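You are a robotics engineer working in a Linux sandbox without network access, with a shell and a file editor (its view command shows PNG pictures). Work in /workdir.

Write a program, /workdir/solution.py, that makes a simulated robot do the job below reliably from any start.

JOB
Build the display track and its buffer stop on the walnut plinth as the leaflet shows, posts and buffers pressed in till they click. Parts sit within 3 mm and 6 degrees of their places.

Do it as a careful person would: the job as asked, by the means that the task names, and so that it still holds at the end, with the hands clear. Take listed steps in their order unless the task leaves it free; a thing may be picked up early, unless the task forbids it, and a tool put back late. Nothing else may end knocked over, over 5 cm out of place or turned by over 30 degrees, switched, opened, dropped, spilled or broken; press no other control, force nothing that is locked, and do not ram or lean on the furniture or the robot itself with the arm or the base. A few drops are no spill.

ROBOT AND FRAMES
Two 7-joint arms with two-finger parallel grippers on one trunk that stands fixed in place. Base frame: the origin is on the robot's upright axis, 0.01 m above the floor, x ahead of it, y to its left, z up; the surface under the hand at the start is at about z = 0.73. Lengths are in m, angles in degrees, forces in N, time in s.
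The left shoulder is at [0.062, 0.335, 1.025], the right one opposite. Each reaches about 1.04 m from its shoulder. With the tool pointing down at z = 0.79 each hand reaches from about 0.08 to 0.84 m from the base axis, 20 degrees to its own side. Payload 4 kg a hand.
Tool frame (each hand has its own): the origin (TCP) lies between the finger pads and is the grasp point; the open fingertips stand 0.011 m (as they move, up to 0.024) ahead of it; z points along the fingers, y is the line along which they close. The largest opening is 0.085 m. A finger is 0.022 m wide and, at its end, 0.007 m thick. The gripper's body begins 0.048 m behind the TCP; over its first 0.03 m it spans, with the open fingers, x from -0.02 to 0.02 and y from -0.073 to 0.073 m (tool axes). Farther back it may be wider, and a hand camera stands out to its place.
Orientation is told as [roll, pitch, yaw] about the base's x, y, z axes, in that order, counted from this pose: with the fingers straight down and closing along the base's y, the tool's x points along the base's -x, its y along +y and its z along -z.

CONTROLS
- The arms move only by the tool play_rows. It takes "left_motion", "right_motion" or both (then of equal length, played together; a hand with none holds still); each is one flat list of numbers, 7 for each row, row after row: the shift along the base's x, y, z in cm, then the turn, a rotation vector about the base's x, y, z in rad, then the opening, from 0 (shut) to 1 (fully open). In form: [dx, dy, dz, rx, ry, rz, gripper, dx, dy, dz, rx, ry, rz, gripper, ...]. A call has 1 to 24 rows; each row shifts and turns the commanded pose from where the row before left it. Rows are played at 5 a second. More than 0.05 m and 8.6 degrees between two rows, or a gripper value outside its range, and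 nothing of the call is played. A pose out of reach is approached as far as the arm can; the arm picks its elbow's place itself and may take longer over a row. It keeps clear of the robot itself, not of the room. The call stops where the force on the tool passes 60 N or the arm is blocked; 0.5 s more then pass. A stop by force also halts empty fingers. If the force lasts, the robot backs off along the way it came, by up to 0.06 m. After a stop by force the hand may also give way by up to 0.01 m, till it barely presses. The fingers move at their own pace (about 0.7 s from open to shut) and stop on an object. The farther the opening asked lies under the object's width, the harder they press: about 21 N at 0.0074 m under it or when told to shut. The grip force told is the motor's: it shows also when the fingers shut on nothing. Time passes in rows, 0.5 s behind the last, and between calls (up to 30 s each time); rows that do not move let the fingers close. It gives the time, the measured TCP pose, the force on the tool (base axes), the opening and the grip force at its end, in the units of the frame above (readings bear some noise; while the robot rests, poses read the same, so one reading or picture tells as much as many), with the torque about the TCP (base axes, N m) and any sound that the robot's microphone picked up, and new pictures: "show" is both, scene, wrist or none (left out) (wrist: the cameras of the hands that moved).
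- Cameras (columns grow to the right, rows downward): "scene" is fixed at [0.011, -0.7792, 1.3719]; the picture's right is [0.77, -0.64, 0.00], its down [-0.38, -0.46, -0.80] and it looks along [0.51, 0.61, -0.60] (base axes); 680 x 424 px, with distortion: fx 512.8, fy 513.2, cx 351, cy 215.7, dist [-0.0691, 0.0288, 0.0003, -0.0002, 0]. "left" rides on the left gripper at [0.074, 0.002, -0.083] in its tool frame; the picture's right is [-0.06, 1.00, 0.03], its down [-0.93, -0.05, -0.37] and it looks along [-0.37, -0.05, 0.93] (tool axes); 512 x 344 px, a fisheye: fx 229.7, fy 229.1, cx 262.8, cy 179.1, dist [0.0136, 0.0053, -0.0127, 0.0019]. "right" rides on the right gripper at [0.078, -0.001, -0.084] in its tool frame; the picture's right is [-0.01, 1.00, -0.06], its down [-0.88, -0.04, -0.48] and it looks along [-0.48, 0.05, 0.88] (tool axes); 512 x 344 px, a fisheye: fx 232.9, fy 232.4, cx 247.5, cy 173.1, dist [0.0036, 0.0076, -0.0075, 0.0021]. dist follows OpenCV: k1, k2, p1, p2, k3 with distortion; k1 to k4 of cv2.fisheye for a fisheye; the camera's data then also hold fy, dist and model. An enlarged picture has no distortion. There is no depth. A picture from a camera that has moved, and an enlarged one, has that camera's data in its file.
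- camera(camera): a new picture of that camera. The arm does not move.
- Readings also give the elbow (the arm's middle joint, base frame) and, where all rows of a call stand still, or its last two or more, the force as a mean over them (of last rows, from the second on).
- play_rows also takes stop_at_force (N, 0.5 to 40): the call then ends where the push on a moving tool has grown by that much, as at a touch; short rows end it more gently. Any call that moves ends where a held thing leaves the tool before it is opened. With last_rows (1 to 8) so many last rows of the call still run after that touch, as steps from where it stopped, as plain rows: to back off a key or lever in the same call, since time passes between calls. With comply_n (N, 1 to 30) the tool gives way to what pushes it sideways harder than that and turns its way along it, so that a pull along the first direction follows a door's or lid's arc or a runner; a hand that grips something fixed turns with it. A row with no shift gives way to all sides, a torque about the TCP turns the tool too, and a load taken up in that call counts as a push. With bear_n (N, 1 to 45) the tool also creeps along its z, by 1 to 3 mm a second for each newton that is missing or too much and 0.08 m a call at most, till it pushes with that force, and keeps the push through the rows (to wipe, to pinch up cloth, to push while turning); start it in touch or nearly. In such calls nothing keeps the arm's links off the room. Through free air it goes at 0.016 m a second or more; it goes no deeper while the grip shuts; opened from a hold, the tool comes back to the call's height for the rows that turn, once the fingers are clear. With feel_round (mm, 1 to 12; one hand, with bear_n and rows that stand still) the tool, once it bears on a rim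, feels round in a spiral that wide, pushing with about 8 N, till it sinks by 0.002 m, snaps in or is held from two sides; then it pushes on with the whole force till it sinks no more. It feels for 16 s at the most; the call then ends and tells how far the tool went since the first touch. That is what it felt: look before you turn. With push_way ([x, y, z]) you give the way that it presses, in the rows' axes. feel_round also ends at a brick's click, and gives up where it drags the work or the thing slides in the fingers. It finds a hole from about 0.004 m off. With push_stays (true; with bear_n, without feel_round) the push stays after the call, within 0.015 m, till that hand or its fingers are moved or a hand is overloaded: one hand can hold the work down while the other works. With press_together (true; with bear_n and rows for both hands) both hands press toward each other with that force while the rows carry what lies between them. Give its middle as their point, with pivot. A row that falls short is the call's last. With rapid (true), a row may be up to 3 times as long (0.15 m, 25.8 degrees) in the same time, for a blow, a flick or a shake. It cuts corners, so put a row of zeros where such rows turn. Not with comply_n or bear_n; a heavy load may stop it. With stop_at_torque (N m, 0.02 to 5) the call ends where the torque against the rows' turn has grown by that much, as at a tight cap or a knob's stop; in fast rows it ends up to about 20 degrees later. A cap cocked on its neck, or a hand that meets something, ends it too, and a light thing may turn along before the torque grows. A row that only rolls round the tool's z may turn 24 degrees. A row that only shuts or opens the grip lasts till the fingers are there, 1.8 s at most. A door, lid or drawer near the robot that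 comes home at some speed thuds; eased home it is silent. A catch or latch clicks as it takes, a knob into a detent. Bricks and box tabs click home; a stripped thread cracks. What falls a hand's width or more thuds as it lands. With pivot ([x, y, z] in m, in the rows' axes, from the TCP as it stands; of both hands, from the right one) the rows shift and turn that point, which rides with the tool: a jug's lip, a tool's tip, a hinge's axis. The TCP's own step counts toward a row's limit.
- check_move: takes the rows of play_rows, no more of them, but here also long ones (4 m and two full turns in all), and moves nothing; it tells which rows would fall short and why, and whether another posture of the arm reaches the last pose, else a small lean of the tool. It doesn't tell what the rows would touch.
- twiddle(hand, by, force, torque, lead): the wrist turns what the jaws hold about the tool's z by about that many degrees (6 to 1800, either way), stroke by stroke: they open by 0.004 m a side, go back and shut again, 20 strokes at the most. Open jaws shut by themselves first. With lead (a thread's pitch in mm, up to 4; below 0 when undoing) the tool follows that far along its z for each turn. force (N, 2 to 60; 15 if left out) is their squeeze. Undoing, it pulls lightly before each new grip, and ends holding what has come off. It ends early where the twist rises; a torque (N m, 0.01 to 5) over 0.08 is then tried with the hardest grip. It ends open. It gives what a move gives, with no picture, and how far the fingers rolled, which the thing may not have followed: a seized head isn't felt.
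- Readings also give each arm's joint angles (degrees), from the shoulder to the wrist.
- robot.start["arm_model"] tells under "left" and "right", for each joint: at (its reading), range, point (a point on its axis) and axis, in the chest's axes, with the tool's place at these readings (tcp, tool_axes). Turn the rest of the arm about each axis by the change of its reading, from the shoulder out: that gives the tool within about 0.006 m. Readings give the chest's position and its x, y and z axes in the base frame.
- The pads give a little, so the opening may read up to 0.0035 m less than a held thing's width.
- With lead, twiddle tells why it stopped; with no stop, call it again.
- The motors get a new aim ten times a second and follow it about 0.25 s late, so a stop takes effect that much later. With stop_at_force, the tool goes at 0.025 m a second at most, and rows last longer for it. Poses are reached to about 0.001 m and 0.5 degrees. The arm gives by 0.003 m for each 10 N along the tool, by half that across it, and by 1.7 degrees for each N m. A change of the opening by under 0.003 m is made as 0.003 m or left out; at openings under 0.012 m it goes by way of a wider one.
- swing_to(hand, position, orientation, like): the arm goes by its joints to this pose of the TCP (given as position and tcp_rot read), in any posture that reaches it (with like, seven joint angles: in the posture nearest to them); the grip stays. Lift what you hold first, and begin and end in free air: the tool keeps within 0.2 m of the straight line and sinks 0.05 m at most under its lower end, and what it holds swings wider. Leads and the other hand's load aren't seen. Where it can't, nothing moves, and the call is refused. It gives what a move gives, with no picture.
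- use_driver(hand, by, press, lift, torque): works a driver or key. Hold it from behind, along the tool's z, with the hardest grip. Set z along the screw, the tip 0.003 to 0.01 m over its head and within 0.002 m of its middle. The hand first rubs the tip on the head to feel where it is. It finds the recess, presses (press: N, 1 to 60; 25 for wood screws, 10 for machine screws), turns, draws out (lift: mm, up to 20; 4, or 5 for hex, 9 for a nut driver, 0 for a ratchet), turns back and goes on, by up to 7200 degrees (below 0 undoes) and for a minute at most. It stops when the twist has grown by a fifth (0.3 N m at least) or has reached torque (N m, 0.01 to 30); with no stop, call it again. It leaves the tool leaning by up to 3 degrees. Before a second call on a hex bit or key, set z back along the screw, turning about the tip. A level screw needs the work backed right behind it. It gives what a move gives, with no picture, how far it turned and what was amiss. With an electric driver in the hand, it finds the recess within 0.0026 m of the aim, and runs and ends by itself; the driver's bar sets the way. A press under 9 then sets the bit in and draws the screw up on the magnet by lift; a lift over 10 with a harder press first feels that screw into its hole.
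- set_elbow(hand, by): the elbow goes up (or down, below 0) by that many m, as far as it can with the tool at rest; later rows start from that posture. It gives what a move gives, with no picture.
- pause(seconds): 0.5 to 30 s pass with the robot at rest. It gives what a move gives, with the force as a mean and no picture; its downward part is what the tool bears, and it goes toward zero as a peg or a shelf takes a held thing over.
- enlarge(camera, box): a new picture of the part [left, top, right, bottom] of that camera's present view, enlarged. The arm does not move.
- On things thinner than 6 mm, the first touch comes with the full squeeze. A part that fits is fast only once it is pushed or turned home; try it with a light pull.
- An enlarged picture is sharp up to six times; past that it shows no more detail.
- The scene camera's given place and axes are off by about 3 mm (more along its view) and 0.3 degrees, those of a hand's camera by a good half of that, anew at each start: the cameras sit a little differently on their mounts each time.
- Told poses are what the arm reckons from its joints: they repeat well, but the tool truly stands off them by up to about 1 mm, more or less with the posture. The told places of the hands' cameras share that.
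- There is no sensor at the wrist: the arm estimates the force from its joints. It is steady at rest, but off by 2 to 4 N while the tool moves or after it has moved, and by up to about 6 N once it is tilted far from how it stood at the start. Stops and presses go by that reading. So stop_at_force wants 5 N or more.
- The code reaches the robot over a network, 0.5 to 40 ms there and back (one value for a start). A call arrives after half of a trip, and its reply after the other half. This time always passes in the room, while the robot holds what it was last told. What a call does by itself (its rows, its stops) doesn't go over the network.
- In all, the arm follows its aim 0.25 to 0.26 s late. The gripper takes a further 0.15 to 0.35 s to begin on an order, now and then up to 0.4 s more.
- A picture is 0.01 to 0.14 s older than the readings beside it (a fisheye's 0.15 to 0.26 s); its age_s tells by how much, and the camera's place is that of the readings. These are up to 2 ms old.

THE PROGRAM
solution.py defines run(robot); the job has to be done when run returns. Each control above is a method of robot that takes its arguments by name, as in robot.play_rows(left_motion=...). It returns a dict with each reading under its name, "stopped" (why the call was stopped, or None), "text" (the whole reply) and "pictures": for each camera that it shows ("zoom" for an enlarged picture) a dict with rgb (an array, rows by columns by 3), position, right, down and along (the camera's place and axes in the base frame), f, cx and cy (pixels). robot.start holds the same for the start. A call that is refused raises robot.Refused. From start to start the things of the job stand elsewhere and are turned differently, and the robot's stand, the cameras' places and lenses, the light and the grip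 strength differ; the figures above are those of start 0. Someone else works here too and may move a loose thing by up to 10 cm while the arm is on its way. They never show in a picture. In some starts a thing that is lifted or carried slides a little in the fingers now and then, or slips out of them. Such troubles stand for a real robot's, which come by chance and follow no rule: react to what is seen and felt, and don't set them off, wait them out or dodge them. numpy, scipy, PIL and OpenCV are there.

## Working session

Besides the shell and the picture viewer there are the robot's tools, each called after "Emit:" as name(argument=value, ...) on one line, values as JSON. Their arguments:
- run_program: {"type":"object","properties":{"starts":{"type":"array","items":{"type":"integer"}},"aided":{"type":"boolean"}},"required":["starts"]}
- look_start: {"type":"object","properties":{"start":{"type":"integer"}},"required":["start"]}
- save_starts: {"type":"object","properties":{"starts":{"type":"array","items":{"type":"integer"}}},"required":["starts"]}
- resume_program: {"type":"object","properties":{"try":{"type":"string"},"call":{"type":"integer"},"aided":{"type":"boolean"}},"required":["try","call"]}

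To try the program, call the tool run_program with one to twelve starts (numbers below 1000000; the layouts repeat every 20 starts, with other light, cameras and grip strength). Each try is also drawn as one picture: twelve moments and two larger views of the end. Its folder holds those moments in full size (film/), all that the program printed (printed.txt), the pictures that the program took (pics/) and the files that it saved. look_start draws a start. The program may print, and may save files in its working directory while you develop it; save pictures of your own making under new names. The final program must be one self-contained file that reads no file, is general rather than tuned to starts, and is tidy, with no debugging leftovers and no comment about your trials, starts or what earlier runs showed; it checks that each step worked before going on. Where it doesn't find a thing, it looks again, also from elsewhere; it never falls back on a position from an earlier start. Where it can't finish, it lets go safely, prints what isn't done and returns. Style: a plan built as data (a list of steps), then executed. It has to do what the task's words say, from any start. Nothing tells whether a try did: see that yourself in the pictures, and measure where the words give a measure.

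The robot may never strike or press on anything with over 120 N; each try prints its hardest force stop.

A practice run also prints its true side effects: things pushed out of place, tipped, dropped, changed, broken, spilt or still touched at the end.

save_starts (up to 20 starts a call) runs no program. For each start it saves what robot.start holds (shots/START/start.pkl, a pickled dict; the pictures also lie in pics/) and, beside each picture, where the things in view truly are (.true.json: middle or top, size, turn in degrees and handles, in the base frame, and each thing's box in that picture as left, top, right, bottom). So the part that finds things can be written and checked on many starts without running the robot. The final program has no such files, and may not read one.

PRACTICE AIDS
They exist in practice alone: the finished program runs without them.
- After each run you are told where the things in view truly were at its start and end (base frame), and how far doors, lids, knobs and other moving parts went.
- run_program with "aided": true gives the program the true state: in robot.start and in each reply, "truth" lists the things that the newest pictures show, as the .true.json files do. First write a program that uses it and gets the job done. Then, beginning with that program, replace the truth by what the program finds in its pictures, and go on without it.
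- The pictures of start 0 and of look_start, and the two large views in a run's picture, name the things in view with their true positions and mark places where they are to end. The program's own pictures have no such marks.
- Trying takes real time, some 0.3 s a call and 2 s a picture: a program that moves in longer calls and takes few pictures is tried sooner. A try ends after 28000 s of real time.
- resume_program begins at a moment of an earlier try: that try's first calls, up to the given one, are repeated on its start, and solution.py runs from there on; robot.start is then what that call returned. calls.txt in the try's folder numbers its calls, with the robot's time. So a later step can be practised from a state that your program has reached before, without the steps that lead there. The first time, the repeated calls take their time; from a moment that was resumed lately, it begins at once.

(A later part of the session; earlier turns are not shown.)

```bash
cd /workdir && cat src/15_kit.py src/30_arm.py
```

```text
# --------------------------------------------------------------------------
# The kit: how each kind of part can lie and be held, and the leaflet's steps
# --------------------------------------------------------------------------

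@dataclass(frozen=True, eq=False)
class Pinch:
    """A way to hold a part, in its own frame and in mm: the jaws close along an axis, on one of the spots."""
    axis: np.ndarray
    width: float
    spots: list
    bites: tuple


@dataclass(frozen=True, eq=False)
class Kind:
    """A kind of thing, that many mm long. It can rest with any of its ups on top.

    It is the same after each of its spins about its own z, and looks much the same from above after its turns.
    """
    shape: object
    length: float
    ups: list
    spins: tuple
    turns: tuple
    pinches: list = ()

    @property
    def round(self):
        return self.spins is ANY

    def doubt(self, rise, tilt):
        """How uncertain a first sighting is, along the thing, across it and upward."""
        swing = min(12, 500 / self.length)
        return spread(np.array([3 + self.length / 40, 3.5, rise]), np.array([tilt, min(tilt, swing), swing]))


def along(xs, z):
    return [(x, 0, z) for x in xs]


POST_BY_ITS_BACK = Pinch(Y, 12, [(11.5, 0, 46)], (6, 2))
BUFFER_ENDWISE = Pinch(Z, 26.5, along((0, 6), 4.25), (6, 3))
NONE, HALF, QUARTER, ANY = (tuple(range(0, 360, step)) for step in (360, 180, 90, 30))
KINDS = {
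    "plinth": Kind(plinth_shape, 340, [Z], NONE, HALF),
    "holder": Kind(holder_shape, 130, [Z], NONE, QUARTER),
    "post": Kind(post_shape, 75, [Y, -Y, X], NONE, ANY,
                 [Pinch(Y, 12, [(-2, 0, 44), (-4, 0, 14)], (12, 6)),
                  Pinch(X, 48, [(0, 0, 6)], (3,))]),
    "beam": Kind(beam_shape, 132, [Y, -Y, Z, -Z], NONE, HALF,
                 [Pinch(Y, 14, along((0, -14, 14, -28, 28), 0), (8, 4, 0)),
                  Pinch(Z, 22, along((0, -22, 22, -36, 36), 0), (4.5, 2, -1))]),
    "sleeper": Kind(sleeper_shape, 112, [Z, Y, -Y, -Z], HALF, NONE,
                    [Pinch(Y, 16, along((0, 14, 28, 44), 0), (5, 1, -2, -4)),
                     Pinch(Z, 16, along((0, 16, 46), 0), (5, 2))]),
    "rest": Kind(rest_shape, 120, [Z], HALF, NONE),
    "rail": Kind(rail_shape, 264, [Z, Y, -Y], HALF, NONE,
                 [Pinch(Y, 8, along((0, 22, 44), 0), (5, 1, -2, -5)),
                  Pinch(Z, 18, along((0, 30, 44), 0), (2,))]),
    "lantern": Kind(lantern_shape, 37, [Z, X], ANY, ANY,
                    [Pinch(Y, 14, [(0, 0, 12), (0, 0, 17)], (9, 4.5, 0, -4)),
                     Pinch(Z, 37, along((0, 6), 9.5), (4.5, 2))]),
    "buffer": Kind(buffer_shape, 26, [unit(X + 0.2 * Z), -Z], ANY, ANY,
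                   [Pinch(Y, 20, [(0, 0, 20), (0, 0, 21.5), (0, 0, 14.5)], (6.5, 4.5, 2)),
                    BUFFER_ENDWISE, Pinch(Y, 15, [(0, 0, -1)], (6, 4))]),
}

# Where the kit's own stands keep parts, in mm.
SLOTS = {
    "post": ("holder", [frame((-28, y, 0)) for y in (-28, 28)]),
    "rail": ("rest", [frame((0, y, 3)) for y in (-19, 19)]),
}

# Colours against the table's, as logarithms: brightness, red to green, green to blue; then their scatter.
TINTS = {
    "table": ((0, 0, 0), (0.2, 0.04, 0.05)),
    "trim": ((0.1, 0.22, 0.25), (0.3, 0.09, 0.11)),
    "plinth": ((-0.3, 0.29, 0.19), (0.35, 0.08, 0.08)),
    "holder": ((0.05, 0.2, 0.32), (0.3, 0.08, 0.09)),
    "rest": ((0.05, 0.2, 0.3), (0.3, 0.08, 0.09)),
    "sleeper": ((0.15, 0.2, 0.17), (0.3, 0.07, 0.06)),
    "rail": ((-0.5, 0.08, 0.04), (0.28, 0.05, 0.06)),
    "post": ((0.1, 0.12, 0.2), (0.3, 0.06, 0.07)),
    "beam": ((-0.3, 0.7, 0.2), (0.3, 0.17, 0.16)),
    "buffer": ((-0.8, 0.07, 0.04), (0.35, 0.06, 0.07)),
    "lantern": ((-0.5, 0.5, 0.7), (0.45, 0.35, 0.3)),
}


@dataclass(frozen=True, eq=False)
class Step:
    """A part and its seat on the plinth (mm; x points to the buffer stop), entered along way by depth.

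    Some parts may be let go with that much leeway, and worked home from there. Some click home,
    some sit in another part, some are free to slide along their seat, and pushing some in strains
    a post, which is then pressed down again.
    """
    name: str
    kind: str
    seat: np.ndarray
    way: np.ndarray
    depth: float
    leeway: float = 0
    clicks: bool = False
    into: "Step" = None
    slides: bool = False
    strains: "Step" = None


RAIL_HEIGHT = 19 - POCKET_DEPTH
POSTS = [Step(f"post {n}", "post", frame((134, y, 0)), -Z, 9, 5, clicks=True) for n, y in enumerate((52, -52), 1)]
BEAM = Step("beam", "beam", frame((124, 0, 59)) @ turn(Z, 90), -Z, 18, 5)
PLAN = [
    *(Step(f"sleeper {n}", "sleeper", frame((x, 0, 8 - POCKET_DEPTH)) @ turn(Z, 90), -Z, POCKET_DEPTH)
      for n, x in enumerate(POCKETS, 1)),
    *(Step(f"rail {n}", "rail", frame((-28.5, y, RAIL_HEIGHT)), -Z, 6, slides=True) for n, y in enumerate((36, -36), 1)),
    *POSTS,
    BEAM,
    *(Step(f"buffer {n}", "buffer", frame((117, y, 59)) @ turn(Y, -90), X, 9, 5,
           clicks=True, into=BEAM, strains=POSTS[n - 1]) for n, y in enumerate((30, -30), 1)),
    Step("lantern", "lantern", frame((124, 0, 70)), -Z, 9, into=BEAM),
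]


# --------------------------------------------------------------------------
# Arms
# --------------------------------------------------------------------------

FULL_OPENING = 85 * MM
ELBOWS = (-45, -65, -25, -5)
JOINT_SLACK = np.array([5, 5, 5, 9, 5, 4, 7])


class Linkage:
    """An arm's kinematics, for postures with the elbow up and somewhat outward."""

    def __init__(self, model, chest):
        axes, points = unit(np.array(model["axis"])), np.array(model["point"]) + chest
        self.limits = np.array(model["range"])
        self._set_joints(axes, points)
        links = self.links(-np.array(model["at"]))
        self._set_joints(np.einsum("jab,jb->ja", links[:, :3, :3], axes),
                         np.array([apply(link, point) for link, point in zip(links, points)]))
        self.tool = links[6] @ frame(np.array(model["tcp"]) + chest, np.array(model["tool_axes"]).T)
        self.shoulder = self.points[1]
        self.span = np.linalg.norm(self.points[5] - self.shoulder)

    def _set_joints(self, axes, points):
        self.axes, self.points = axes, points
        self.twists = np.zeros((7, 4, 4))
        self.twists[:, :3, :3] = np.cross(np.eye(3), axes[:, None])
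        self.twists[:, :3, 3] = np.cross(points, axes)

    def links(self, joints):
        """How far each link has moved from the straight arm."""
        radians = np.radians(joints)[..., None, None]
        links = np.eye(4) + np.sin(radians) * self.twists + (1 - np.cos(radians)) * (self.twists @ self.twists)
        for j in range(1, 7):
            links[..., j, :, :] = links[..., j - 1, :, :] @ links[..., j, :, :]
        return links

    def wrist(self, pose):
        return apply(pose @ inverse(self.tool), self.points[5])

    def stretch(self, pose):
        return np.linalg.norm(self.wrist(pose) - self.shoulder) / self.span

    def postures(self, pose):
        """The joint angles, well inside their ranges, that give the pose: none or a few sets."""
        if self.stretch(pose) > 0.995:
            return np.zeros((0, 7))
        wrist, free = self.wrist(pose), [0, 1, 3]
        swing = heading(wrist - self.shoulder) * np.sign(self.axes[0, 2])
        joints = np.array([[swing + 0.4 * elbow, 45, elbow, 80, 0, 0, 0] for elbow in ELBOWS], float)
        for _ in range(12):
            links = self.links(joints)
            points = np.einsum("kjab,jb->kja", links[..., :3, :3], self.points) + links[..., :3, 3]
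            miss = wrist - points[:, 5]
            if np.abs(miss).max() < 0.5 * MM:
                break
            axes = np.einsum("kjab,jb->kja", links[..., :3, :3], self.axes)
            rates = np.cross(axes, points[:, 5:6] - points)[:, free]
            change = np.linalg.solve(rates @ rates.transpose(0, 2, 1) + 1e-5 * np.eye(3), rates @ miss[..., None])
            joints[:, free] += np.clip(np.degrees(change[..., 0]), -25, 25)
        basis = np.array([np.cross(self.axes[5], self.axes[4]), self.axes[5], self.axes[4]])
        rest = basis @ links[:, 3, :3, :3].transpose(0, 2, 1) @ pose[:3, :3] @ self.tool[:3, :3].T @ basis.T
        joints[:, 4:] = Rotation.from_matrix(rest).as_euler("ZYZ", degrees=True)
        joints[:, 6] *= np.sign(self.axes[4] @ self.axes[6])
        inside = (joints > self.limits[:, 0] + JOINT_SLACK) & (joints < self.limits[:, 1] - JOINT_SLACK)
        return joints[inside.all(axis=1) & (np.linalg.norm(miss, axis=1) < 2 * MM)]


class Arm:
    """One arm with its gripper and camera."""

    def __init__(self, robot, hand):
        self.robot, self.hand = robot, hand
        self.side = 1 if hand == "left" else -1
        self.linkage = Linkage(robot.start["arm_model"][hand], np.array(robot.start["chest position"]))
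        self.reading = robot.start
        self.aim = self.pose
        self.jaws = min(self.width, FULL_OPENING)
        self.mount = Mount()
        self.lens = robot.start["pictures"][hand]
        self.camera = inverse(self.pose) @ View(self.lens, self.mount, []).told
        self.wrist_shape = wrist_shape(self.camera[:3, 3])
        self.load = None
        self.dropped = None
        self.steady = True
        self.clicks = 0
        self.snags = []

    @property
    def pose(self):
        tilt = Rotation.from_euler("xyz", self.reading[self.hand + "_tcp_rot"], degrees=True)
        return frame(self.reading[self.hand + "_position"], tilt.as_matrix()) @ FINGERS_DOWN

    @property
    def width(self):
        return self.reading[self.hand + "_gripper_width"]

    @property
    def force(self):
        return np.array(self.reading[self.hand + "_contact_force"])

    @property
    def joints(self):
        return np.array(self.reading[self.hand + "_joint angles"])

    def fingers(self, pose, opening):
        return Thing("fingers", finger_shape(max(0, round(opening / MM))), pose)

    def body(self, pose, opening):
        return [self.fingers(pose, opening), Thing("wrist", self.wrist_shape, pose)]

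    def carried(self, pose):
        """The load, which is kept in the tool frame, as it stands with the tool at that pose."""
        return [self.load.at(pose @ self.load.pose)] if self.load else []

    def _rows(self, steps):
        return {self.hand + "_motion": [float(value) for step in steps
                                        for value in (*step[:3] * 100, *step[3:], self.jaws / FULL_OPENING)]}

    def call(self, control, **arguments):
        try:
            reply = getattr(self.robot, control)(**arguments)
        except self.robot.Refused as refusal:
            raise Setback(f"{control} was refused: {refusal}") from refusal
        self.clicks += any(sound in reply["text"].partition("heard:")[2] for sound in ("snap", "click"))
        return reply

    def play(self, steps, **options):
        """Plays the steps; tells whether they all ran."""
        for first in range(0, len(steps), 24):
            batch = steps[first:first + 24]
            self.reading = self.call("play_rows", **self._rows(batch), **options)
            stopped = self.reading["stopped"]
            self.steady = not (np.any(batch[-2:]) or stopped)
            for step in batch:
                self.aim = self.pose if stopped else stepped(self.aim, step)
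            if self.load and (self.width < 3 * MM or "left the tool" in (stopped or "")):
                self.dropped, self.load = self.carried(self.pose)[0], None
                raise Setback(f"the {self.dropped.kind} slipped out of the fingers")
            distance, degrees = apart(self.pose, self.aim)
            if stopped or max(distance / (15 * MM), degrees / 6) > 1 + np.linalg.norm(self.force) / 15:
                self.aim = self.pose
                return False
        return True

    def steps_through(self, poses, stride, twist=8.0):
        steps = []
        for start, end in zip([self.aim, *poses], poses):
            length, degrees = apart(start, end)
            count = int(max(length / stride, degrees / twist)) + 1
            steps += [step_between(start, end) / count] * count
        return steps

    def move(self, *poses, stride=35 * MM, rest=2, **options):
        return self.play(self.steps_through(poses, stride) + [np.zeros(6)] * rest, **options)

    def nudge(self, goal, about=None, **options):
        """Makes up what the readings say is missing to a near goal, for a point that rides with the tool.

        A small lean is left alone: the wrist would stick and throw the tool off sideways.
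        """
        about = goal[:3, 3] if about is None else about
        spin = step_between(self.pose, goal)[3:]
        if angle(self.pose[:3, 2], goal[:3, 2]) < 0.8:
            spin = (spin @ goal[:3, 2]) * goal[:3, 2]
        reached = stepped(self.pose, np.r_[0, 0, 0, spin])
        shift = about - apply(reached @ inverse(goal), about)
        return self.move(stepped(self.aim, np.r_[shift, spin]), **options)

    def bear_down(self, force):
        """From a light touch, presses straight down until there is a click or that force, and eases off again.

        It goes in small steps, for the arm yields sideways under load and that has to be made up.
        """
        aim, start, clicks, touch = self.aim, self.pose, self.clicks, self.force[2]
        for _ in range(int(force / 2) + 6):
            drift = step_between(start, self.pose)[:3] * (1, 1, 0)
            moved = self.move(shifted(self.aim, -2 * MM * Z - drift), rest=0)
            note("bear", step_between(start, self.pose)[:3] * 1000, np.degrees(step_between(start, self.pose)[3:]))
            if not moved or self.clicks > clicks or self.force[2] - touch > force:
                break
        self.move(shifted(aim, step_between(start, self.pose)[2] * Z), stride=4 * MM, rest=0)

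    def can_follow(self, poses):
        poses = thinned(poses, 24)
        steps = [step_between(a, b) for a, b in zip([self.aim, *poses], poses)]
        return "fall short" not in self.call("check_move", **self._rows(steps))["text"]

    def set_jaws(self, opening):
        opening = float(np.clip(opening, 0, FULL_OPENING))
        if opening != self.jaws:
            self.jaws = opening
            self.play([np.zeros(6)] * (4 + int(abs(opening - self.width) / (25 * MM))))

    def swing(self, pose):
        """Goes to the pose by the joints, into a posture with the elbow up and out."""
        like = {"like": joints.tolist() for joints in self.linkage.postures(pose)[:1]}
        tilt = Rotation.from_matrix((pose @ FINGERS_DOWN)[:3, :3]).as_euler("xyz", degrees=True)
        self.reading = self.call("swing_to", hand=self.hand, position=pose[:3, 3].tolist(), orientation=tilt.tolist(), **like)
        self.aim, self.steady = self.pose if self.reading["stopped"] else pose, False

    def pixels(self, points):
        return lens_project(self.lens, apply(inverse(self.pose @ self.camera @ self.mount.offset), points))

    def look(self, points=None):
        """A picture from this hand once it is at rest: the whole view, or enlarged round the points."""
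        if not self.steady:
            self.play([np.zeros(6)] * 2)
        if points is None:
            picture = self.call("camera", camera=self.hand)["pictures"][self.hand]
        else:
            pixels, size = self.pixels(points), np.array(self.lens["rgb"].shape[1::-1])
            low, high = pixels.min(axis=0), pixels.max(axis=0)
            pad = np.maximum(8, (np.array([88, 40]) - (high - low)) / 2)
            rim = np.array([0.13 * size[0], 0])
            box = np.r_[np.clip(low - pad, rim, size - rim - 40), np.clip(high + pad, rim + 40, size - rim)]
            picture = self.call("enlarge", camera=self.hand, box=[int(edge) for edge in box])["pictures"]["zoom"]
        return View(picture, self.mount, [self.fingers(self.pose, self.width)])
```

```bash
cd /workdir && cat src/50_planner.py src/40_bench.py
```

```text
# --------------------------------------------------------------------------
# Planning: routes, grasps and handovers
# --------------------------------------------------------------------------

STAND_OFF = 45 * MM
PICK_SLACKS, PUT_SLACKS = (14, 9, 5), (7,)
EASY_LEAN = 47
LEANS_AND_ROLLS = [(EASY_LEAN, (0,)), (EASY_LEAN, (0, -6, 6, -13, 13)), (70, (0, -13, 13))]
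DETOURS = [(0, 0), (0, 40), (50, 40), (0, 90), (90, 90), (170, 90), (60, 180), (200, 200)]


def glide(start, end, long_way=False, stride=15 * MM, twist=6):
    """Poses from start to end; the tool leans the short way and rolls either way."""
    axis, lean = np.cross(start[:3, 2], end[:3, 2]), angle(start[:3, 2], end[:3, 2])
    roll = heading(turned(start, axis, lean)[:3, :3].T @ end[:3, 0])
    roll -= np.copysign(360, roll) * long_way
    shift = end[:3, 3] - start[:3, 3]
    count = int(max(np.linalg.norm(shift) / stride, np.hypot(lean, roll) / twist)) + 1
    return [shifted(turned(start, axis, lean * t) @ turn(Z, roll * t), shift * t)
            for t in np.arange(1, count + 1) / count]


def followable(arm, poses):
    """Whether the arm can pass through the poses without winding its wrist past the end of its range."""
    rolls = arm.joints[6:]
    for pose in poses:
        options = arm.linkage.postures(pose)[:, 6]
        rolls = options[np.any(np.abs(options[:, None] - rolls) < 90, axis=1)]
        if not len(rolls):
            return False
    return True


def routes(arm, room, goal):
    """Free ways to the goal as lists of poses: first those well within the joints' ranges, the direct ones first."""
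    start, opening = arm.aim, arm.width
    margin = min(15 * MM, *(room.gap(arm, pose, opening, arm.load) - 2 * MM for pose in (start, goal)))
    for easy, (back, up), long_way in itertools.product((True, False), DETOURS, (False, True)):
        first, last = (shifted(pose, np.array([-back, 0, up]) * MM) for pose in (start, goal))
        for via, pose in ((first, start), (last, goal)):
            via[0, 3] = max(via[0, 3], min(pose[0, 3], 0.3))
            via[2, 3] = max(pose[2, 3], min(start[2, 3], goal[2, 3]) + up * MM)
        legs = [(start, first, False), (first, last, long_way), (last, goal, False)]
        legs = [leg for leg in legs if leg[2] or not np.allclose(leg[0], leg[1])]
        if (followable(arm, [pose for leg in legs for pose in glide(*leg, 80 * MM, 25)]) == easy
                and all(room.gap(arm, pose, opening, arm.load) > margin for leg in legs for pose in glide(*leg))):
            yield [pose for leg in legs for pose in (leg[0], *glide(*leg, 34 * MM, 7.5))][1:] or [goal]


def backed(pose, distance=STAND_OFF):
    return pose @ frame(-distance * Z)


@dataclass(eq=False)
class Grasp:
    """The tool's pose in a part's frame, the width between the pads, and how awkward a hold it is."""
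    tool: np.ndarray
    width: float
    cost: float


@lru_cache(maxsize=None)
def grasps(scale, *pinches):
    found = []
    for rank, pinch in enumerate(pinches):
        forward = -Z if pinch.axis is not Z else -X
        base = frame(axes=np.column_stack([np.cross(pinch.axis, forward), pinch.axis, forward]))
        for spot, pitch, flip, bite in itertools.product(pinch.spots, range(0, 360, 15), (0, 180), pinch.bites):
            tool = frame(np.array(spot) * scale * MM) @ base @ turn(Y, pitch) @ turn(Z, flip)
            width = pinch.width * scale * MM
            cost = 40 * rank + 0.5 * np.linalg.norm(np.subtract(spot, pinch.spots[0])) + 2.5 * (pinch.bites[0] - bite)
            found.append(Grasp(backed(tool, fingertip(width) - bite * scale * MM), width, cost))
    return found


@dataclass(eq=False)
class Hold:
    """An arm with a grasp on a part, which is taken as spun about its axis, and how far the jaws may open."""
    arm: Arm
    grasp: Grasp
    spin: np.ndarray
    opening: float
    cost: float

    def tool(self, pose):
        return pose @ self.spin @ self.grasp.tool

    def twins(self, spins):
        """The same hold, told for each of the spins that leave the part unchanged."""
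        return [replace(self, grasp=replace(self.grasp, tool=turn(Z, spin) @ self.grasp.tool), spin=self.spin @ turn(Z, -spin))
                for spin in spins]


def strain(arm, poses):
    """How near the arm comes to poses that failed it and to the ends of its ranges; infinite beyond those."""
    postures = [arm.linkage.postures(pose) for pose in poses]
    if not all(map(len, postures)) or np.ptp([joints[0, 6] for joints in postures]) > 90:
        return np.inf
    stretch = max(map(arm.linkage.stretch, poses))
    snags = sum(np.all(np.less(apart(poses[0], snag), (60 * MM, 12))) for snag in arm.snags)
    return (40 * snags + 300 * max(0, stretch - 0.95) + 0.3 * max(0, abs(postures[0][0, 6]) - 140)
            + 3 * (len(ELBOWS) - min(map(len, postures))) + 30 * max(0, -arm.side * poses[0][1, 3]))


def holds(arm, room, pose, choice, slacks, kind, most_lean, rolls=(0,)):
    """The ways in which the arm can reach a part at that pose; the best for each grasp of the choice.

    Jaws that come in rolled tip the part by that much as they shut.
    """
    best = {}
    spins, rolls = [turn(Z, spin) for spin in KINDS[kind].spins], [turn(X, roll) for roll in rolls]
    for roll, grasp, spin in itertools.product(rolls, choice, spins):
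        if roll is not rolls[0]:
            tips = backed(grasp.tool, -fingertip(grasp.width))
            spin = spin @ tips @ roll @ inverse(tips)
        tool = pose @ spin @ grasp.tool
        if -tool[2, 2] < np.cos(np.radians(most_lean)) or abs(tool[2, 1]) > most_lean / 150:
            continue
        cost = grasp.cost + 0.4 * angle(tool[:3, 2], -Z) + (20 if roll is rolls[0] else 100) * abs(tool[2, 1])
        if grasp in best and best[grasp].cost <= cost or arm.linkage.stretch(tool) > 0.99:
            continue
        for slack in slacks:
            opening = grasp.width + slack * MM
            if room.gap(arm, tool, opening) > 1.2 * MM:
                cost += 1.5 * (slacks[0] - slack) + strain(arm, [tool, backed(tool), shifted(tool, STAND_OFF * Z)])
                clear = min(room.gap(arm, backed(tool, d), opening) - d / 15 for d in (15 * MM, STAND_OFF)) > 0
                if clear and cost < (best[grasp].cost if grasp in best else np.inf):
                    best[grasp] = Hold(arm, grasp, spin, opening, cost)
                break
    return best


def plan_poke(arms, room, point):
    """An arm and a tool pose that set the shut fingertips on a point from above."""
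    options = []
    for arm, yaw, lean in itertools.product(arms, range(0, 360, 30), (0, -15, 15, -30, 30)):
        tip = np.array([11 * MM * np.sign(lean), 0, fingertip(0)])
        tool = frame(point) @ turn(Z, yaw) @ turn(Y, -lean) @ FINGERS_DOWN @ frame(-tip)
        if room.gap(arm, shifted(tool, 5 * MM * Z), 0) > 3 * MM:
            options.append((abs(lean) + strain(arm, [tool, backed(tool)]) + 0.02 * apart(arm.pose, tool)[1]
                            + 20 * apart(arm.pose, tool)[0], arm, tool))
    return cheapest(options, "no hand can reach there")


def plan_vantage(arms, room, target, offset):
    """An arm and a tool pose from which its camera sees the target, from about that offset."""
    options = []
    for arm, pull, yaw in itertools.product(arms, (0, 0.06, 0.12, 0.2), range(0, 360, 30)):
        eye = target + offset + pull * unit((np.array([0.35, 0.3 * arm.side, 0]) - target - offset) * (1, 1, 0))
        tool = turn(Z, yaw) @ FINGERS_DOWN
        sight = tool[:3, :3] @ (Z - 0.15 * X)
        tool = turned(tool, np.cross(sight, target - eye), angle(sight, target - eye))
        tool = shifted(tool, eye - apply(tool, arm.camera[:3, 3]))
        cost = 300 * pull + strain(arm, [tool]) + 0.05 * apart(arm.pose, tool)[1] + 20 * apart(arm.pose, tool)[0]
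        if cost < min([np.inf] + [option[0] for option in options]) and room.gap(arm, tool, FULL_OPENING) > 15 * MM:
            options.append((cost, arm, tool))
    return cheapest(options, "no hand can look there")


def within_reach(arm, room, wish, target):
    """A free pose that the arm reaches, from which the target looks much as from the wished one."""
    across = np.cross(Z, arm.linkage.shoulder - target)
    poses = [(lean + 0.4 * abs(roll), turned(wish @ turn(Z, roll), across, lean, target))
             for lean, roll in itertools.product(range(0, 50, 8), (0, -20, 20))]
    return cheapest([(cost + strain(arm, [pose]), pose) for cost, pose in poses
                     if room.gap(arm, pose, FULL_OPENING) > 18 * MM], "the hand cannot get there")[0]


def cheapest(options, complaint):
    cost, *choice = min(options, key=lambda option: option[0], default=[np.inf])
    if cost == np.inf:
        raise Setback(complaint)
    return choice


def leave_room(giver, taker):
    """Whether two holds leave each other room on one part."""
    giving = Room(giver.arm.body(giver.grasp.tool, giver.grasp.width + 12 * MM))
    return all(giving.gap_to(apply(piece.pose, piece.shape.skin(10 * MM)), 9 * MM, 8 * MM) > 8 * MM
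               for back in (0, 20 * MM, STAND_OFF)
               for piece in taker.arm.body(backed(taker.grasp.tool, back), taker.grasp.width + 16 * MM))


def meeting(room, part, giver, taker, place):
    """A pose at that place for a part that passes from one hold to the other, or None."""
    first, second = giver.grasp.tool[:3, 2], taker.grasp.tool[:3, 2]
    left, up = unit(second - first) * giver.arm.side, -unit(first + second)
    level = frame(axes=np.array([np.cross(left, up), left, up])) @ frame(-part.at(frame()).middle)
    options = []
    for yaw, pitch in itertools.product((0, -20, 20, -40, 40), (0, -25, 25, -55, 55, -85, 85)):
        pose = frame(place) @ turn(Z, yaw) @ turn(Y, pitch) @ level
        tools = [(hold.arm, pose @ hold.grasp.tool) for hold in (giver, taker)]
        cost = 0.2 * (abs(yaw) + abs(pitch)) + sum(strain(arm, [tool, backed(tool)]) for arm, tool in tools)
        if cost < 35 and all(room.gap(arm, tool, 40 * MM, part.at(inverse(tool) @ pose)) > 12 * MM for arm, tool in tools):
            options.append((cost, pose))
    return min(options, key=lambda option: option[0])[1] if options else None


@dataclass
class Transfer:
    """A part is picked with one hold and put with another, or with the same.

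    It is handed over at the meeting pose, if there is one. It goes to its seat,
    or first to a stopover on the table, where it can be taken anew.
    """
    part: Thing
    pick: Hold
    put: Hold
    meeting: np.ndarray = None
    stopover: np.ndarray = None

    def __lt__(self, other):
        return self.pick.cost + self.put.cost < other.pick.cost + other.put.cost


class TransferPlanner:
    """Finds how one of some like parts can get to a seat."""

    def __init__(self, bench, arms, parts, seat, most_lean, rolls):
        self.bench, self.arms, self.parts, self.rolls = bench, arms, parts, rolls
        self.holds = partial(holds, kind=parts[0].kind, most_lean=most_lean)
        self.every = grasps(bench.scale, *KINDS[parts[0].kind].pinches)
        self.room = bench.room(but=parts[0] if len(parts) == 1 else None)
        self.puts = {arm: self.holds(arm, self.room, seat, self.every, PUT_SLACKS) for arm in arms}

    def picks(self, arm, choice):
        return [(part, pick) for part in self.parts for pick in
                self.holds(arm, self.bench.room(but=part), part.pose, choice, PICK_SLACKS, rolls=self.rolls).values()]

    def best(self):
        direct = [Transfer(part, pick, puts[pick.grasp]) for arm, puts in self.puts.items()
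                  for part, pick in self.picks(arm, puts)]
        if direct:
            return min(direct)
        picks = [option for arm in self.arms for option in self.picks(arm, self.every)]
        return self.handed_over(picks) or self.by_stopover(picks)

    def handed_over(self, picks):
        picks = [(part, twin) for part, pick in picks for twin in pick.twins(KINDS[part.kind].spins)]
        puts = [put for puts in self.puts.values() for put in puts.values()]
        if not picks or not puts or KINDS[self.parts[0].kind].round:
            return None
        first, second = np.array([pick.grasp.tool for _, pick in picks]), np.array([put.grasp.tool for put in puts])
        cosines = first[:, :3, 2] @ second[:, :3, 2].T
        fitting = np.argwhere((cosines < 0.57) & (cosines > -0.88) & (cdist(first[:, :3, 3], second[:, :3, 3]) > 40 * MM))
        pairs = sorted(Transfer(*picks[i], puts[j]) for i, j in fitting if picks[i][1].arm is not puts[j].arm)
        pairs = list(itertools.islice((pair for pair in thinned(pairs, 8000) if leave_room(pair.pick, pair.put)), 16))
        spots = [self.bench.spot(0.15, -self.bench.plinth.place[1]), *self.bench.free_spots(self.parts[0])[:2]]
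        places = [spot + height * Z for spot in spots for height in (0.075, 0.1)] + [spot + 0.15 * Z for spot in spots]
        for place, pair in itertools.product(places, pairs):
            pair.meeting = meeting(self.room, pair.part, pair.pick, pair.put, place)
            if pair.meeting is not None:
                return pair
        return None

    def by_stopover(self, picks):
        """Sets a part down where it can go straight on to its seat or, failing that, where it lies free."""
        if not picks:
            return None
        part = min(picks, key=lambda option: option[1].cost)[0]
        picks = {arm: {pick.grasp: pick for other, pick in picks if other is part and pick.arm is arm} for arm in self.arms}
        room, fallback = self.bench.room(but=part), None
        for spot, up, yaw in itertools.product(self.bench.free_spots(part), KINDS[part.kind].ups, range(0, 360, 45)):
            pose = frame(spot + 6 * MM * Z) @ turn(Z, yaw) @ resting(part.shape, up)
            if room.gap_to(apply(pose, part.shape.skin(4 * MM))) < 5 * MM:
                continue
            transfers = [Transfer(part, picks[arm][grasp], put, stopover=pose) for arm in self.arms
                         for grasp, put in self.holds(arm, room, pose, picks[arm], PICK_SLACKS[:1]).items()]
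            if transfers and any(self.holds(arm, room, shifted(pose, -6 * MM * Z), puts, PICK_SLACKS[:1])
                                 for arm, puts in self.puts.items()):
                return min(transfers)
            fallback = fallback or min(transfers, default=None)
        return fallback if fallback and apart(fallback.stopover, part.pose)[0] > 40 * MM else None


def plan_transfer(bench, arms, parts, seat):
    """The transfer of one of the parts towards the seat, with as little lean and roll as will do; or None."""
    plans = (TransferPlanner(bench, arms, parts, seat, *limits).best() for limits in LEANS_AND_ROLLS)
    return next(filter(None, plans), None)


def plan_drag(bench, part):
    """A short level shift that brings a hemmed-in part to where a hand has room over it."""
    room, skin = Room(bench.things(but=part)), apply(part.pose, part.shape.skin(4 * MM))
    funnel = part.middle + Shape().lathe([(22, 0), (45, 40), (75, 85)]).corners
    options = []
    for yaw in heading(part.pose[:3, 0]) + np.arange(0, 360, 15):
        for length in np.arange(5, 300, 5) * MM:
            shift = length * turn(Z, yaw)[:3, 0]
            if room.gap_to(skin + shift + 2 * MM * Z, 0, -2 * MM) < -2 * MM:
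                break
            brink = max(0, bench.table.distance(part.middle + shift - 0.1 * Z) + 60 * MM)
            away = max(0, np.linalg.norm((part.middle + shift)[:2] - (0.45, 0)) - 0.25)
            crowding = -room.gap_to(funnel + shift, 0, -1)
            options.append((50 * (brink + crowding) + 3 * away + abs(length - 30 * MM), shift))
    return cheapest(options, f"the {part.kind} is wedged")[0]


# --------------------------------------------------------------------------
# The bench: what is known to stand where
# --------------------------------------------------------------------------

SLAB = Shape().block((0, 2000), (-1500, 1500), (-1000, 0))


class Bench:
    """The plinth with what is built on it, the loose parts, and everything that must be left alone."""

    def __init__(self, plinth, scale):
        self.plinth, self.scale = plinth, scale
        self.height = plinth.place[2] - 20 * MM * scale
        self.upright = plinth.pose[:3, 2]
        self.shapes = {name: kind.shape(scale) for name, kind in KINDS.items()}
        self.table = None
        self.fixtures = {}
        self.loose = []
        self.built = {}
        self.last_seen = {}

    def sized(self, drawn):
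        return frame(drawn[:3, 3] * self.scale * MM, drawn[:3, :3])

    def add(self, thing):
        """Notes a thing, unless something else is known to be in its place."""
        for points, depth in ((thing.shape.core(), 0), (thing.shape.skin(4 * MM), 1.5 * MM)):
            gaps = np.min([other.distance(apply(thing.pose, points)) for other in self.things()], axis=0)
            if np.mean(gaps < -depth) > 0.15:
                return
        if KINDS[thing.kind].pinches:
            self.loose.append(thing)
        else:
            self.fixtures[thing.kind] = thing

    def lose(self, part):
        """Notes that a part is no longer where it was thought to be, but probably near there."""
        self.loose = [other for other in self.loose if other is not part]
        self.last_seen[part.kind] = np.r_[part.middle[:2], self.height]

    def missing(self):
        """How many things of each kind are not accounted for."""
        return Counter([step.kind for step in PLAN] + ["holder", "rest"]) - Counter(t.kind for t in self.things())

    def slots(self, kind):
        """Things of that kind as they would stand in their stand."""
        stand, poses = SLOTS.get(kind, (None, []))
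        return [Thing(kind, self.shapes[kind], self.fixtures[stand].pose @ self.sized(pose))
                for pose in poses if stand in self.fixtures]

    def seat(self, step):
        """Where the step's part belongs, given where the plinth or the part that takes it stands."""
        seat = self.plinth.pose @ self.sized(step.seat)
        if step.into:
            seat = self.part(step.into.name).pose @ inverse(self.seat(step.into)) @ seat
        return seat

    def way(self, step):
        return self.seat(step)[:3, :3] @ step.seat[:3, :3].T @ step.way

    def seated(self, step, short=0.0):
        """The step's part as it stands in its seat, or that far short of it."""
        return Thing(step.kind, self.shapes[step.kind], shifted(self.seat(step), -short * self.way(step)))

    def part(self, name):
        return self.built[name].at(self.plinth.pose @ self.built[name].pose)

    def parts(self, but=None):
        return [self.part(name) for name in self.built if name != but]

    def mount(self, name, part):
        self.built[name] = part.at(inverse(self.plinth.pose) @ part.pose)

    def unmount(self, name, part, seen=True):
        del self.built[name]
        self.lose(part)
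        if seen:
            self.loose.append(part)

    def work(self, but=None):
        """The plinth and what is built on it as one thing, standing flat on the table."""
        up = self.plinth.pose[:3, 2]
        pose = turned(self.plinth.pose, np.cross(up, self.upright), angle(up, self.upright))
        pose[2, 3] = self.height + 20 * MM * self.scale
        parts = [part for name, part in self.built.items() if name != but]
        return Thing("work", Group([self.plinth.at(frame()), *parts]), pose)

    def things(self, but=None):
        things = [self.plinth, *self.parts(), *self.fixtures.values(), *self.loose]
        return [thing for thing in things if thing is not but]

    def spot(self, depth, aside):
        """The place on the table that far from its front and that far to the left of the plinth's middle."""
        middle = apply(inverse(self.table.pose), self.plinth.place)[1]
        return apply(self.table.pose, np.array([depth, middle + aside, 0]))

    def free_spots(self, part):
        """A few places with room for the part, well away from the table's edges; the best first."""
        spots = np.array([self.spot(x, y) for x in np.arange(0.08, 0.36, 0.02) for y in np.arange(-0.36, 0.35, 0.02)])
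        gaps = [thing.distance(spots + 5 * MM * Z) for thing in self.things(but=part)]
        gaps = np.min(gaps + [-self.table.distance(spots - 0.1 * Z)], axis=0) - KINDS[part.kind].length * MM / 2
        merits = np.minimum(gaps, 45 * MM) - 0.15 * np.linalg.norm(spots[:, :2] - (0.45, 0), axis=1)
        chosen = []
        for spot in spots[np.argsort(-merits)]:
            if all(np.linalg.norm(spot - other) > 0.12 for other in chosen):
                chosen.append(spot)
        return chosen[:4]

    def room(self, but=None, extra=()):
        """Everything a hand has to keep off, with a wall right behind the table."""
        wall = Thing("wall", SLAB, self.table.pose @ frame((TABLE.corners[:, 0].max() + 20 * MM, 0.5, 1)))
        table = Thing("table", SLAB, frame((0, 0, self.height)))
        return Room([table, wall, *self.things(but), *extra])


class Room:
    """Things to keep clear of."""
    PLENTY = 20 * MM

    def __init__(self, things):
        self.things = things
        self.low = np.array([thing.corners.min(axis=0) for thing in things])
        self.high = np.array([thing.corners.max(axis=0) for thing in things])

    def gap_to(self, points, most=PLENTY, least=0):
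        """The points' clearance; it is exact only between least and most."""
        near = np.all((points.min(axis=0) < self.high + most) & (points.max(axis=0) > self.low - most), axis=1)
        for k in np.flatnonzero(near):
            close = points[points[:, 2] < self.high[k, 2] + most]
            close = close[np.all((close > self.low[k] - most) & (close < self.high[k] + most), axis=1)]
            if len(close):
                most = min(most, self.things[k].distance(close).min())
            if most < least:
                break
        return most

    def gap(self, arm, pose, opening, load=None):
        """The clearance of the arm and its load with the tool at that pose, up to PLENTY."""
        fingers, wrist = arm.body(pose, opening)
        gap = self.gap_to(apply(pose, fingers.shape.skin(4 * MM)))
        if gap > 0:
            gap = min(gap, self.gap_to(apply(pose, wrist.shape.skin(10 * MM)), 24 * MM) - 4 * MM)
        if gap > 0:
            forearm = np.linspace(arm.linkage.wrist(pose), arm.linkage.shoulder, 15)
            gap = min(gap, self.gap_to(forearm, 70 * MM) - 50 * MM)
        if gap > 0 and load:
            gap = self.gap_to(apply(pose @ load.pose, load.shape.skin(4 * MM)), gap)
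        return gap
```

```bash
cd /workdir && cat src/10_shapes.py; cat /tmp/x.py; cat res.sh; cat mk.sh
```

```text
# --------------------------------------------------------------------------
# Shapes: drawn in mm at the kit's nominal size, then scaled
# --------------------------------------------------------------------------

class Shape:
    """A solid made of convex pieces, with the edges that a camera can see on it."""

    def __init__(self, scale=1.0, spacing=2.5):
        self.size = scale * MM
        self.spacing = spacing
        self.pieces = []
        self.planes = []
        self.points = np.zeros((0, 3))
        self.tangents = np.zeros((0, 3))
        self.flanks = []

    @property
    def corners(self):
        return np.vstack(self.pieces)

    def solid(self, corners):
        corners = np.array(corners, float) * self.size
        self.pieces.append(corners)
        self.planes.append(np.unique(ConvexHull(corners).equations.round(7), axis=0))
        return self

    def _mark(self, points, tangents):
        self.points = np.vstack([self.points, points * self.size])
        self.tangents = np.vstack([self.tangents, unit(tangents)])
        return self

    def line(self, a, b):
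        a, b = np.array(a, float), np.array(b, float)
        count = int(max(2, round(2 * np.sqrt(np.linalg.norm(b - a) / self.spacing) ** 1.3)))
        along = (np.arange(count)[:, None] + 0.75) / (count + 0.5)
        return self._mark(a + along * (b - a), np.tile(b - a, (count, 1)))

    def loop(self, corners):
        for a, b in zip(corners, corners[1:] + corners[:1]):
            self.line(a, b)
        return self

    def ring(self, centre, radius, across=(X, Y), count=12):
        phase = np.linspace(0, 2 * np.pi, count, endpoint=False)[:, None]
        u, v = across
        return self._mark(np.array(centre) + radius * (np.cos(phase) * u + np.sin(phase) * v),
                          np.cos(phase) * v - np.sin(phase) * u)

    def block(self, xs, ys, zs):
        return self.solid(list(itertools.product(xs, ys, zs)))

    def cut(self, outline, thickness):
        """The edges of a board of that thickness (along y) with that (x, z) outline."""
        half = thickness / 2
        for y in (-half, half):
            self.loop([(x, y, z) for x, z in outline])
        for x, z in outline:
            self.line((x, -half, z), (x, half, z))
        return self

    def board(self, length, width, zs):
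        x, (low, high) = length / 2, zs
        self.block((-x, x), (-width / 2, width / 2), zs)
        return self.cut([(-x, low), (x, low), (x, high), (-x, high)], width)

    def lathe(self, profile, x=0.0):
        """A turned solid along z from (radius, z) pairs."""
        phase = np.linspace(0, 2 * np.pi, 16, endpoint=False)
        for radius, z in profile:
            self.ring((x, 0, z), radius, count=int(8 + 2 * radius))
        for (r0, z0), (r1, z1) in zip(profile, profile[1:]):
            if z1 > z0:
                self.solid([(x + r * np.cos(p), r * np.sin(p), z)
                            for r, z in ((r0, z0), (r1, z1)) for p in phase])
            if r0 == r1:
                heights = np.linspace(z0 + 0.6, z1 - 0.6, int(2 + z1 - z0))
                self.flanks.append((x * self.size, r0 * self.size, heights * self.size))
        return self

    def edges(self, eye):
        """Edge points and tangents, with the outlines of round pieces as seen from the eye."""
        points, tangents = [self.points], [self.tangents]
        for x, radius, heights in self.flanks:
            away = np.hypot(eye[0] - x, eye[1])
            if away > 2 * radius:
                for side in (-1, 1):
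                    phase = np.arctan2(eye[1], eye[0] - x) + side * np.arccos(radius / away)
                    foot = np.array([x + radius * np.cos(phase), radius * np.sin(phase), 0])
                    points.append(foot + heights[:, None] * Z)
                    tangents.append(np.tile(Z, (len(heights), 1)))
        return np.vstack(points), np.vstack(tangents)

    def hides(self, points, eye, swell):
        """Which points the solid, swollen by that much, hides from the eye."""
        hidden = np.zeros(len(points), bool)
        ends, corners = np.vstack([points, eye]), self.corners
        if np.any(ends.min(axis=0) > corners.max(axis=0) + swell) or np.any(ends.max(axis=0) < corners.min(axis=0) - swell):
            return hidden
        for planes in self.planes:
            here = points @ planes[:, :3].T + planes[:, 3] - swell
            there = planes[:, :3] @ eye + planes[:, 3] - swell
            crossing = here / (here - there + 1e-15)
            enter = np.where(here > 0, np.where(there > 0, 2, crossing), 0).max(axis=1)
            leave = np.where((here <= 0) & (there > 0), crossing, 1).min(axis=1)
            hidden |= enter < leave
        return hidden

    def distance(self, points):
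        """A lower bound on each point's distance from the solid; negative inside."""
        return np.min([(points @ p[:, :3].T + p[:, 3]).max(axis=-1) for p in self.planes], axis=0)

    @lru_cache(maxsize=None)
    def skin(self, pitch):
        """Points all over the surface, about a pitch apart."""
        cloud = []
        for corners in self.pieces:
            for a, b, c in corners[ConvexHull(corners).simplices]:
                count = int(max(np.linalg.norm([a - b, b - c, c - a], axis=1)) / pitch) + 1
                i, j = np.array([(i, j) for i in range(count + 1) for j in range(count + 1 - i)]).T
                cloud.append(a + np.outer(i / count, b - a) + np.outer(j / count, c - a))
        cloud = np.vstack([self.corners] + cloud)
        return cloud[np.unique(np.floor(cloud / pitch), axis=0, return_index=True)[1]]

    @lru_cache(maxsize=None)
    def core(self):
        """Points spread evenly through the inside."""
        low, high = self.corners.min(axis=0), self.corners.max(axis=0)
        cloud = low + qmc.Halton(3, scramble=False).random(1000) * (high - low)
        return cloud[self.distance(cloud) < -1.5 * MM][:48]


POCKETS = (-140, -96, -52, -8, 36, 80)
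POCKET_DEPTH = 4.7
POST_TOP, BEAM_OVER_POST = np.array([(1, 0, 66), (-10, 0, 70)]) * MM
TABLE = Shape().block((0, 490), (0, 2000), (-200, 0))
CORNERS = ((-1, -1), (1, -1), (1, 1), (-1, 1))
PEG = [(2, -9), (3, -7.8), (3, 0)]


@lru_cache(maxsize=None)
def plinth_shape(scale):
    shape = Shape(scale, 6).board(340, 140, (-20, 0))
    for x in POCKETS:
        shape.loop([(x + a * 8.4, b * 56.4, 0) for a, b in CORNERS])
    for x, y in itertools.product((120, 148), (-52, 52)):
        shape.ring((x, y, 0), 3.15)
    return shape


def sleeper_shape(scale):
    shape = Shape(scale).block((-56, 56), (-8, 8), (-8, 2))
    for xs in ((-56, -40.2), (-31.8, 31.8), (40.2, 56)):
        shape.block(xs, (-8, 8), (-8, 8))
    half = [(56, -8), (56, 8), (40.2, 8), (39.3, 2), (32.7, 2), (31.8, 8)]
    shape.cut(half + [(-x, z) for x, z in half[::-1]], 16)
    for x in (-43, -29, 29, 43):
        shape.ring((x, 0, 8.1), 1.2, count=10)
    return shape


def rail_shape(scale):
    """The lower edge of the head does not show from above, so it is drawn a little under it."""
    shape = Shape(scale, 1.5).board(264, 6, (-9, 4)).block((-132, 132), (-4, 4), (4, 9))
    top, under = ([(132 * a, y * b, z) for a, b in CORNERS] for y, z in ((4, 9), (3.6, 4)))
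    for corner in top:
        shape.line(corner, corner - 5 * Z)
    return shape.loop(top).loop(under)


def post_shape(scale):
    shape = Shape(scale)
    for outline in ([(-24, 0), (24, 0), (24, 11), (9.8, 52), (-24, 52)],
                    [(-24, 0), (-17.3, 0), (-17.3, 66), (-24, 66)],
                    [(-2.7, 11), (24, 11), (5, 66), (-2.7, 66)]):
        shape.solid([(x, y, z) for x, z in outline for y in (-6, 6)])
    shape.cut([(-24, 0), (24, 0), (24, 11), (5, 66), (-2.7, 66), (-2.7, 52),
               (-17.3, 52), (-17.3, 66), (-24, 66)], 12)
    return shape.lathe(PEG, -14).lathe(PEG, 14)


def beam_shape(scale):
    shape = Shape(scale).block((-66, 66), (-7, 7), (-7, 11))
    for xs in ((-66, -58.3), (-45.7, 45.7), (58.3, 66)):
        shape.block(xs, (-7, 7), (-11, 11))
    half = [(66, 11), (66, -11), (58.3, -11), (58.3, -7), (45.7, -7), (45.7, -11)]
    shape.cut(half + [(-x, z) for x, z in half[::-1]], 14)
    for x in (-30, 30):
        shape.ring((x, 7, 0), 3.2, (X, Z), 16)
    return shape.ring((0, 0, 11), 3.2, count=16)


def buffer_shape(scale):
    return Shape(scale).lathe(PEG + [(7.5, 0), (7.5, 2), (6, 3), (6, 12), (10, 13), (10, 16), (7, 17.5)])


def lantern_shape(scale):
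    shape = Shape(scale).lathe(PEG + [(7, 0), (7, 19), (2.5, 24), (2.5, 28)])
    return shape.ring((0, 0, 6), 7, count=22).ring((0, 0, 15), 7, count=22)


def holder_shape(scale):
    shape = Shape(scale, 5).board(130, 130, (-16, 0))
    for y in (-50, 0, 50):
        shape.ring((42, y, 0), 3.4)
    return shape


def rest_shape(scale):
    shape = Shape(scale).block((-60, 60), (-29, 29), (-12, -6))
    for near, far in ((-29, -22.5), (-15.5, 15.5), (22.5, 29)):
        shape.block((-60, 60), (near, far), (-12, 0))
        for x in (-60, 60):
            shape.line((x, near, 0), (x, far, 0))
    for y in (-29, 29):
        shape.line((-60, y, 0), (60, y, 0))
    return shape.loop([(-60, -29, -12), (60, -29, -12), (60, 29, -12), (-60, 29, -12)])


def leaflet_shape(scale):
    """The leaning board and its stand; the origin is the middle of its foot, x points behind it."""
    shape = Shape(scale, 4).line((0, -200, 3), (0, 200, 3))
    for y in (-200, 200):
        shape.line((0, y, 3), (134, y, 253))
    return shape.solid([(x, y, z) for x, z in ((0, 0), (0, 3), (142, 268), (184, 0)) for y in (-200, 200)])


def wrist_shape(camera):
    """The gripper's body, the wrist and both cameras on it, with room to spare."""
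    shape = Shape().lathe([(50, -365), (50, -190), (43, -150), (43, -95)])
    shape.block((-60, -28), (-23, 23), (-126, -77)).block((30, 85), (-50, 50), (-175, -128))
    x, y, z = camera / MM
    return shape.block((35, x + 28), (y - 21, y + 21), (z - 45, z + 9))


@lru_cache(maxsize=None)
def finger_shape(opening):
    """The palm, the fingers and their links in the tool frame, at an opening in whole mm."""
    shape, gap, tip = Shape(), opening / 2, fingertip(opening * MM) / MM
    knuckle = 64 + min(10, 0.17 * opening)
    shape.solid([(x, y * side, z) for x in (-23, 23) for y, z in ((25, -46), (46, -80), (46, -96)) for side in (-1, 1)])
    for side in (-1, 1):
        shape.block((-11, 11), (side * gap, side * (gap + 7)), (tip - 38, tip))
        shape.block((-8, 8), (side * (gap + 6), side * (gap + 13.5)), (tip - 42, tip - 6))
        shape.solid([(x, side * y, z) for x in (-18, 18) for y, z in
                     ((gap + 1, tip - 38), (gap + 13, tip - 38), (7, -84), (19, -84))])
        shape.solid([(x, side * y, z) for x in (-15, 15) for y, z in
                     ((gap + 10, tip - 39), (gap + 30, tip - 45), (knuckle, tip - 89), (knuckle, tip - 97), (30, -84))])
    return shape


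def fingertip(opening):
    """How far the fingertips stand ahead of the TCP at that opening."""
    return np.sqrt(0.0572 ** 2 - (opening / 2 - 0.0055) ** 2) - 0.0329


def run(robot):
    B,steps=resumed(robot,'023_start109',14); step=steps[0]; b=B.bench
    hold=B.fetch(step.kind,b.seat(step)); arm=hold.arm; I=Insertion(b,step,hold)
    B.travel(arm, shifted(I.tool(I.depth + 7 * MM), 18 * MM * Z)); B.take_aim(arm,step)
    arm.move(I.tool(I.depth + 7 * MM), stride=10 * MM); B.take_aim(arm,step); I.line_up()
    ims=[]
    def snap(t):
        v=arm.look(around(b.seated(step,6*MM).corners,6*MM)); im=cv2.resize(v.picture['rgb'][:,:,::-1],(300,300)); cv2.putText(im,t,(3,14),0,.5,(0,255,255),1); ims.append(im)
    for k in range(9):
        arm.move(shifted(arm.aim,MM*I.way),rest=2); note('X',round(I.short*1000,1),arm.force)
    B.take_aim(arm,step); note('X',round(I.short*1000,1)); snap('in')
    for k in range(3):
        arm.move(shifted(arm.aim,-MM*I.way),rest=2); note('X back',round(I.short*1000,1),arm.force)
    snap('eased'); w=arm.width; arm.load=None
    for d in (-1.5,1.6,7):
        arm.set_jaws(w+d*MM); snap(f'open {d}'); note('X open',arm.width,arm.force)
    arm.move(backed(arm.aim,20*MM),stride=5*MM); snap('up')
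    cv2.imwrite('x.png',np.vstack([np.hstack(ims[:3]),np.hstack(ims[3:])]))
#!/bin/sh
# res.sh RUNDIR STATE NSTEPS [extra python before]
cat > /tmp/res.py <<X
def run(robot):
    B,steps=resumed(robot,'$1',$2)
    try:
        ${4:-pass}
        for s in steps[:$3]: B.complete(s)
        B.retire()
    except Exception as e: note(traceback.format_exc()); print("CRASH",repr(e)[:200])
    pickle.dump(LOG,open('seen.pkl','wb'))
X
/workdir/mk.sh /tmp/res.py
#!/bin/sh
cd /workdir; cat src/*.py dev/trace.py dev/e6.py "$@" > solution.py; python3 -c "import solution"
```

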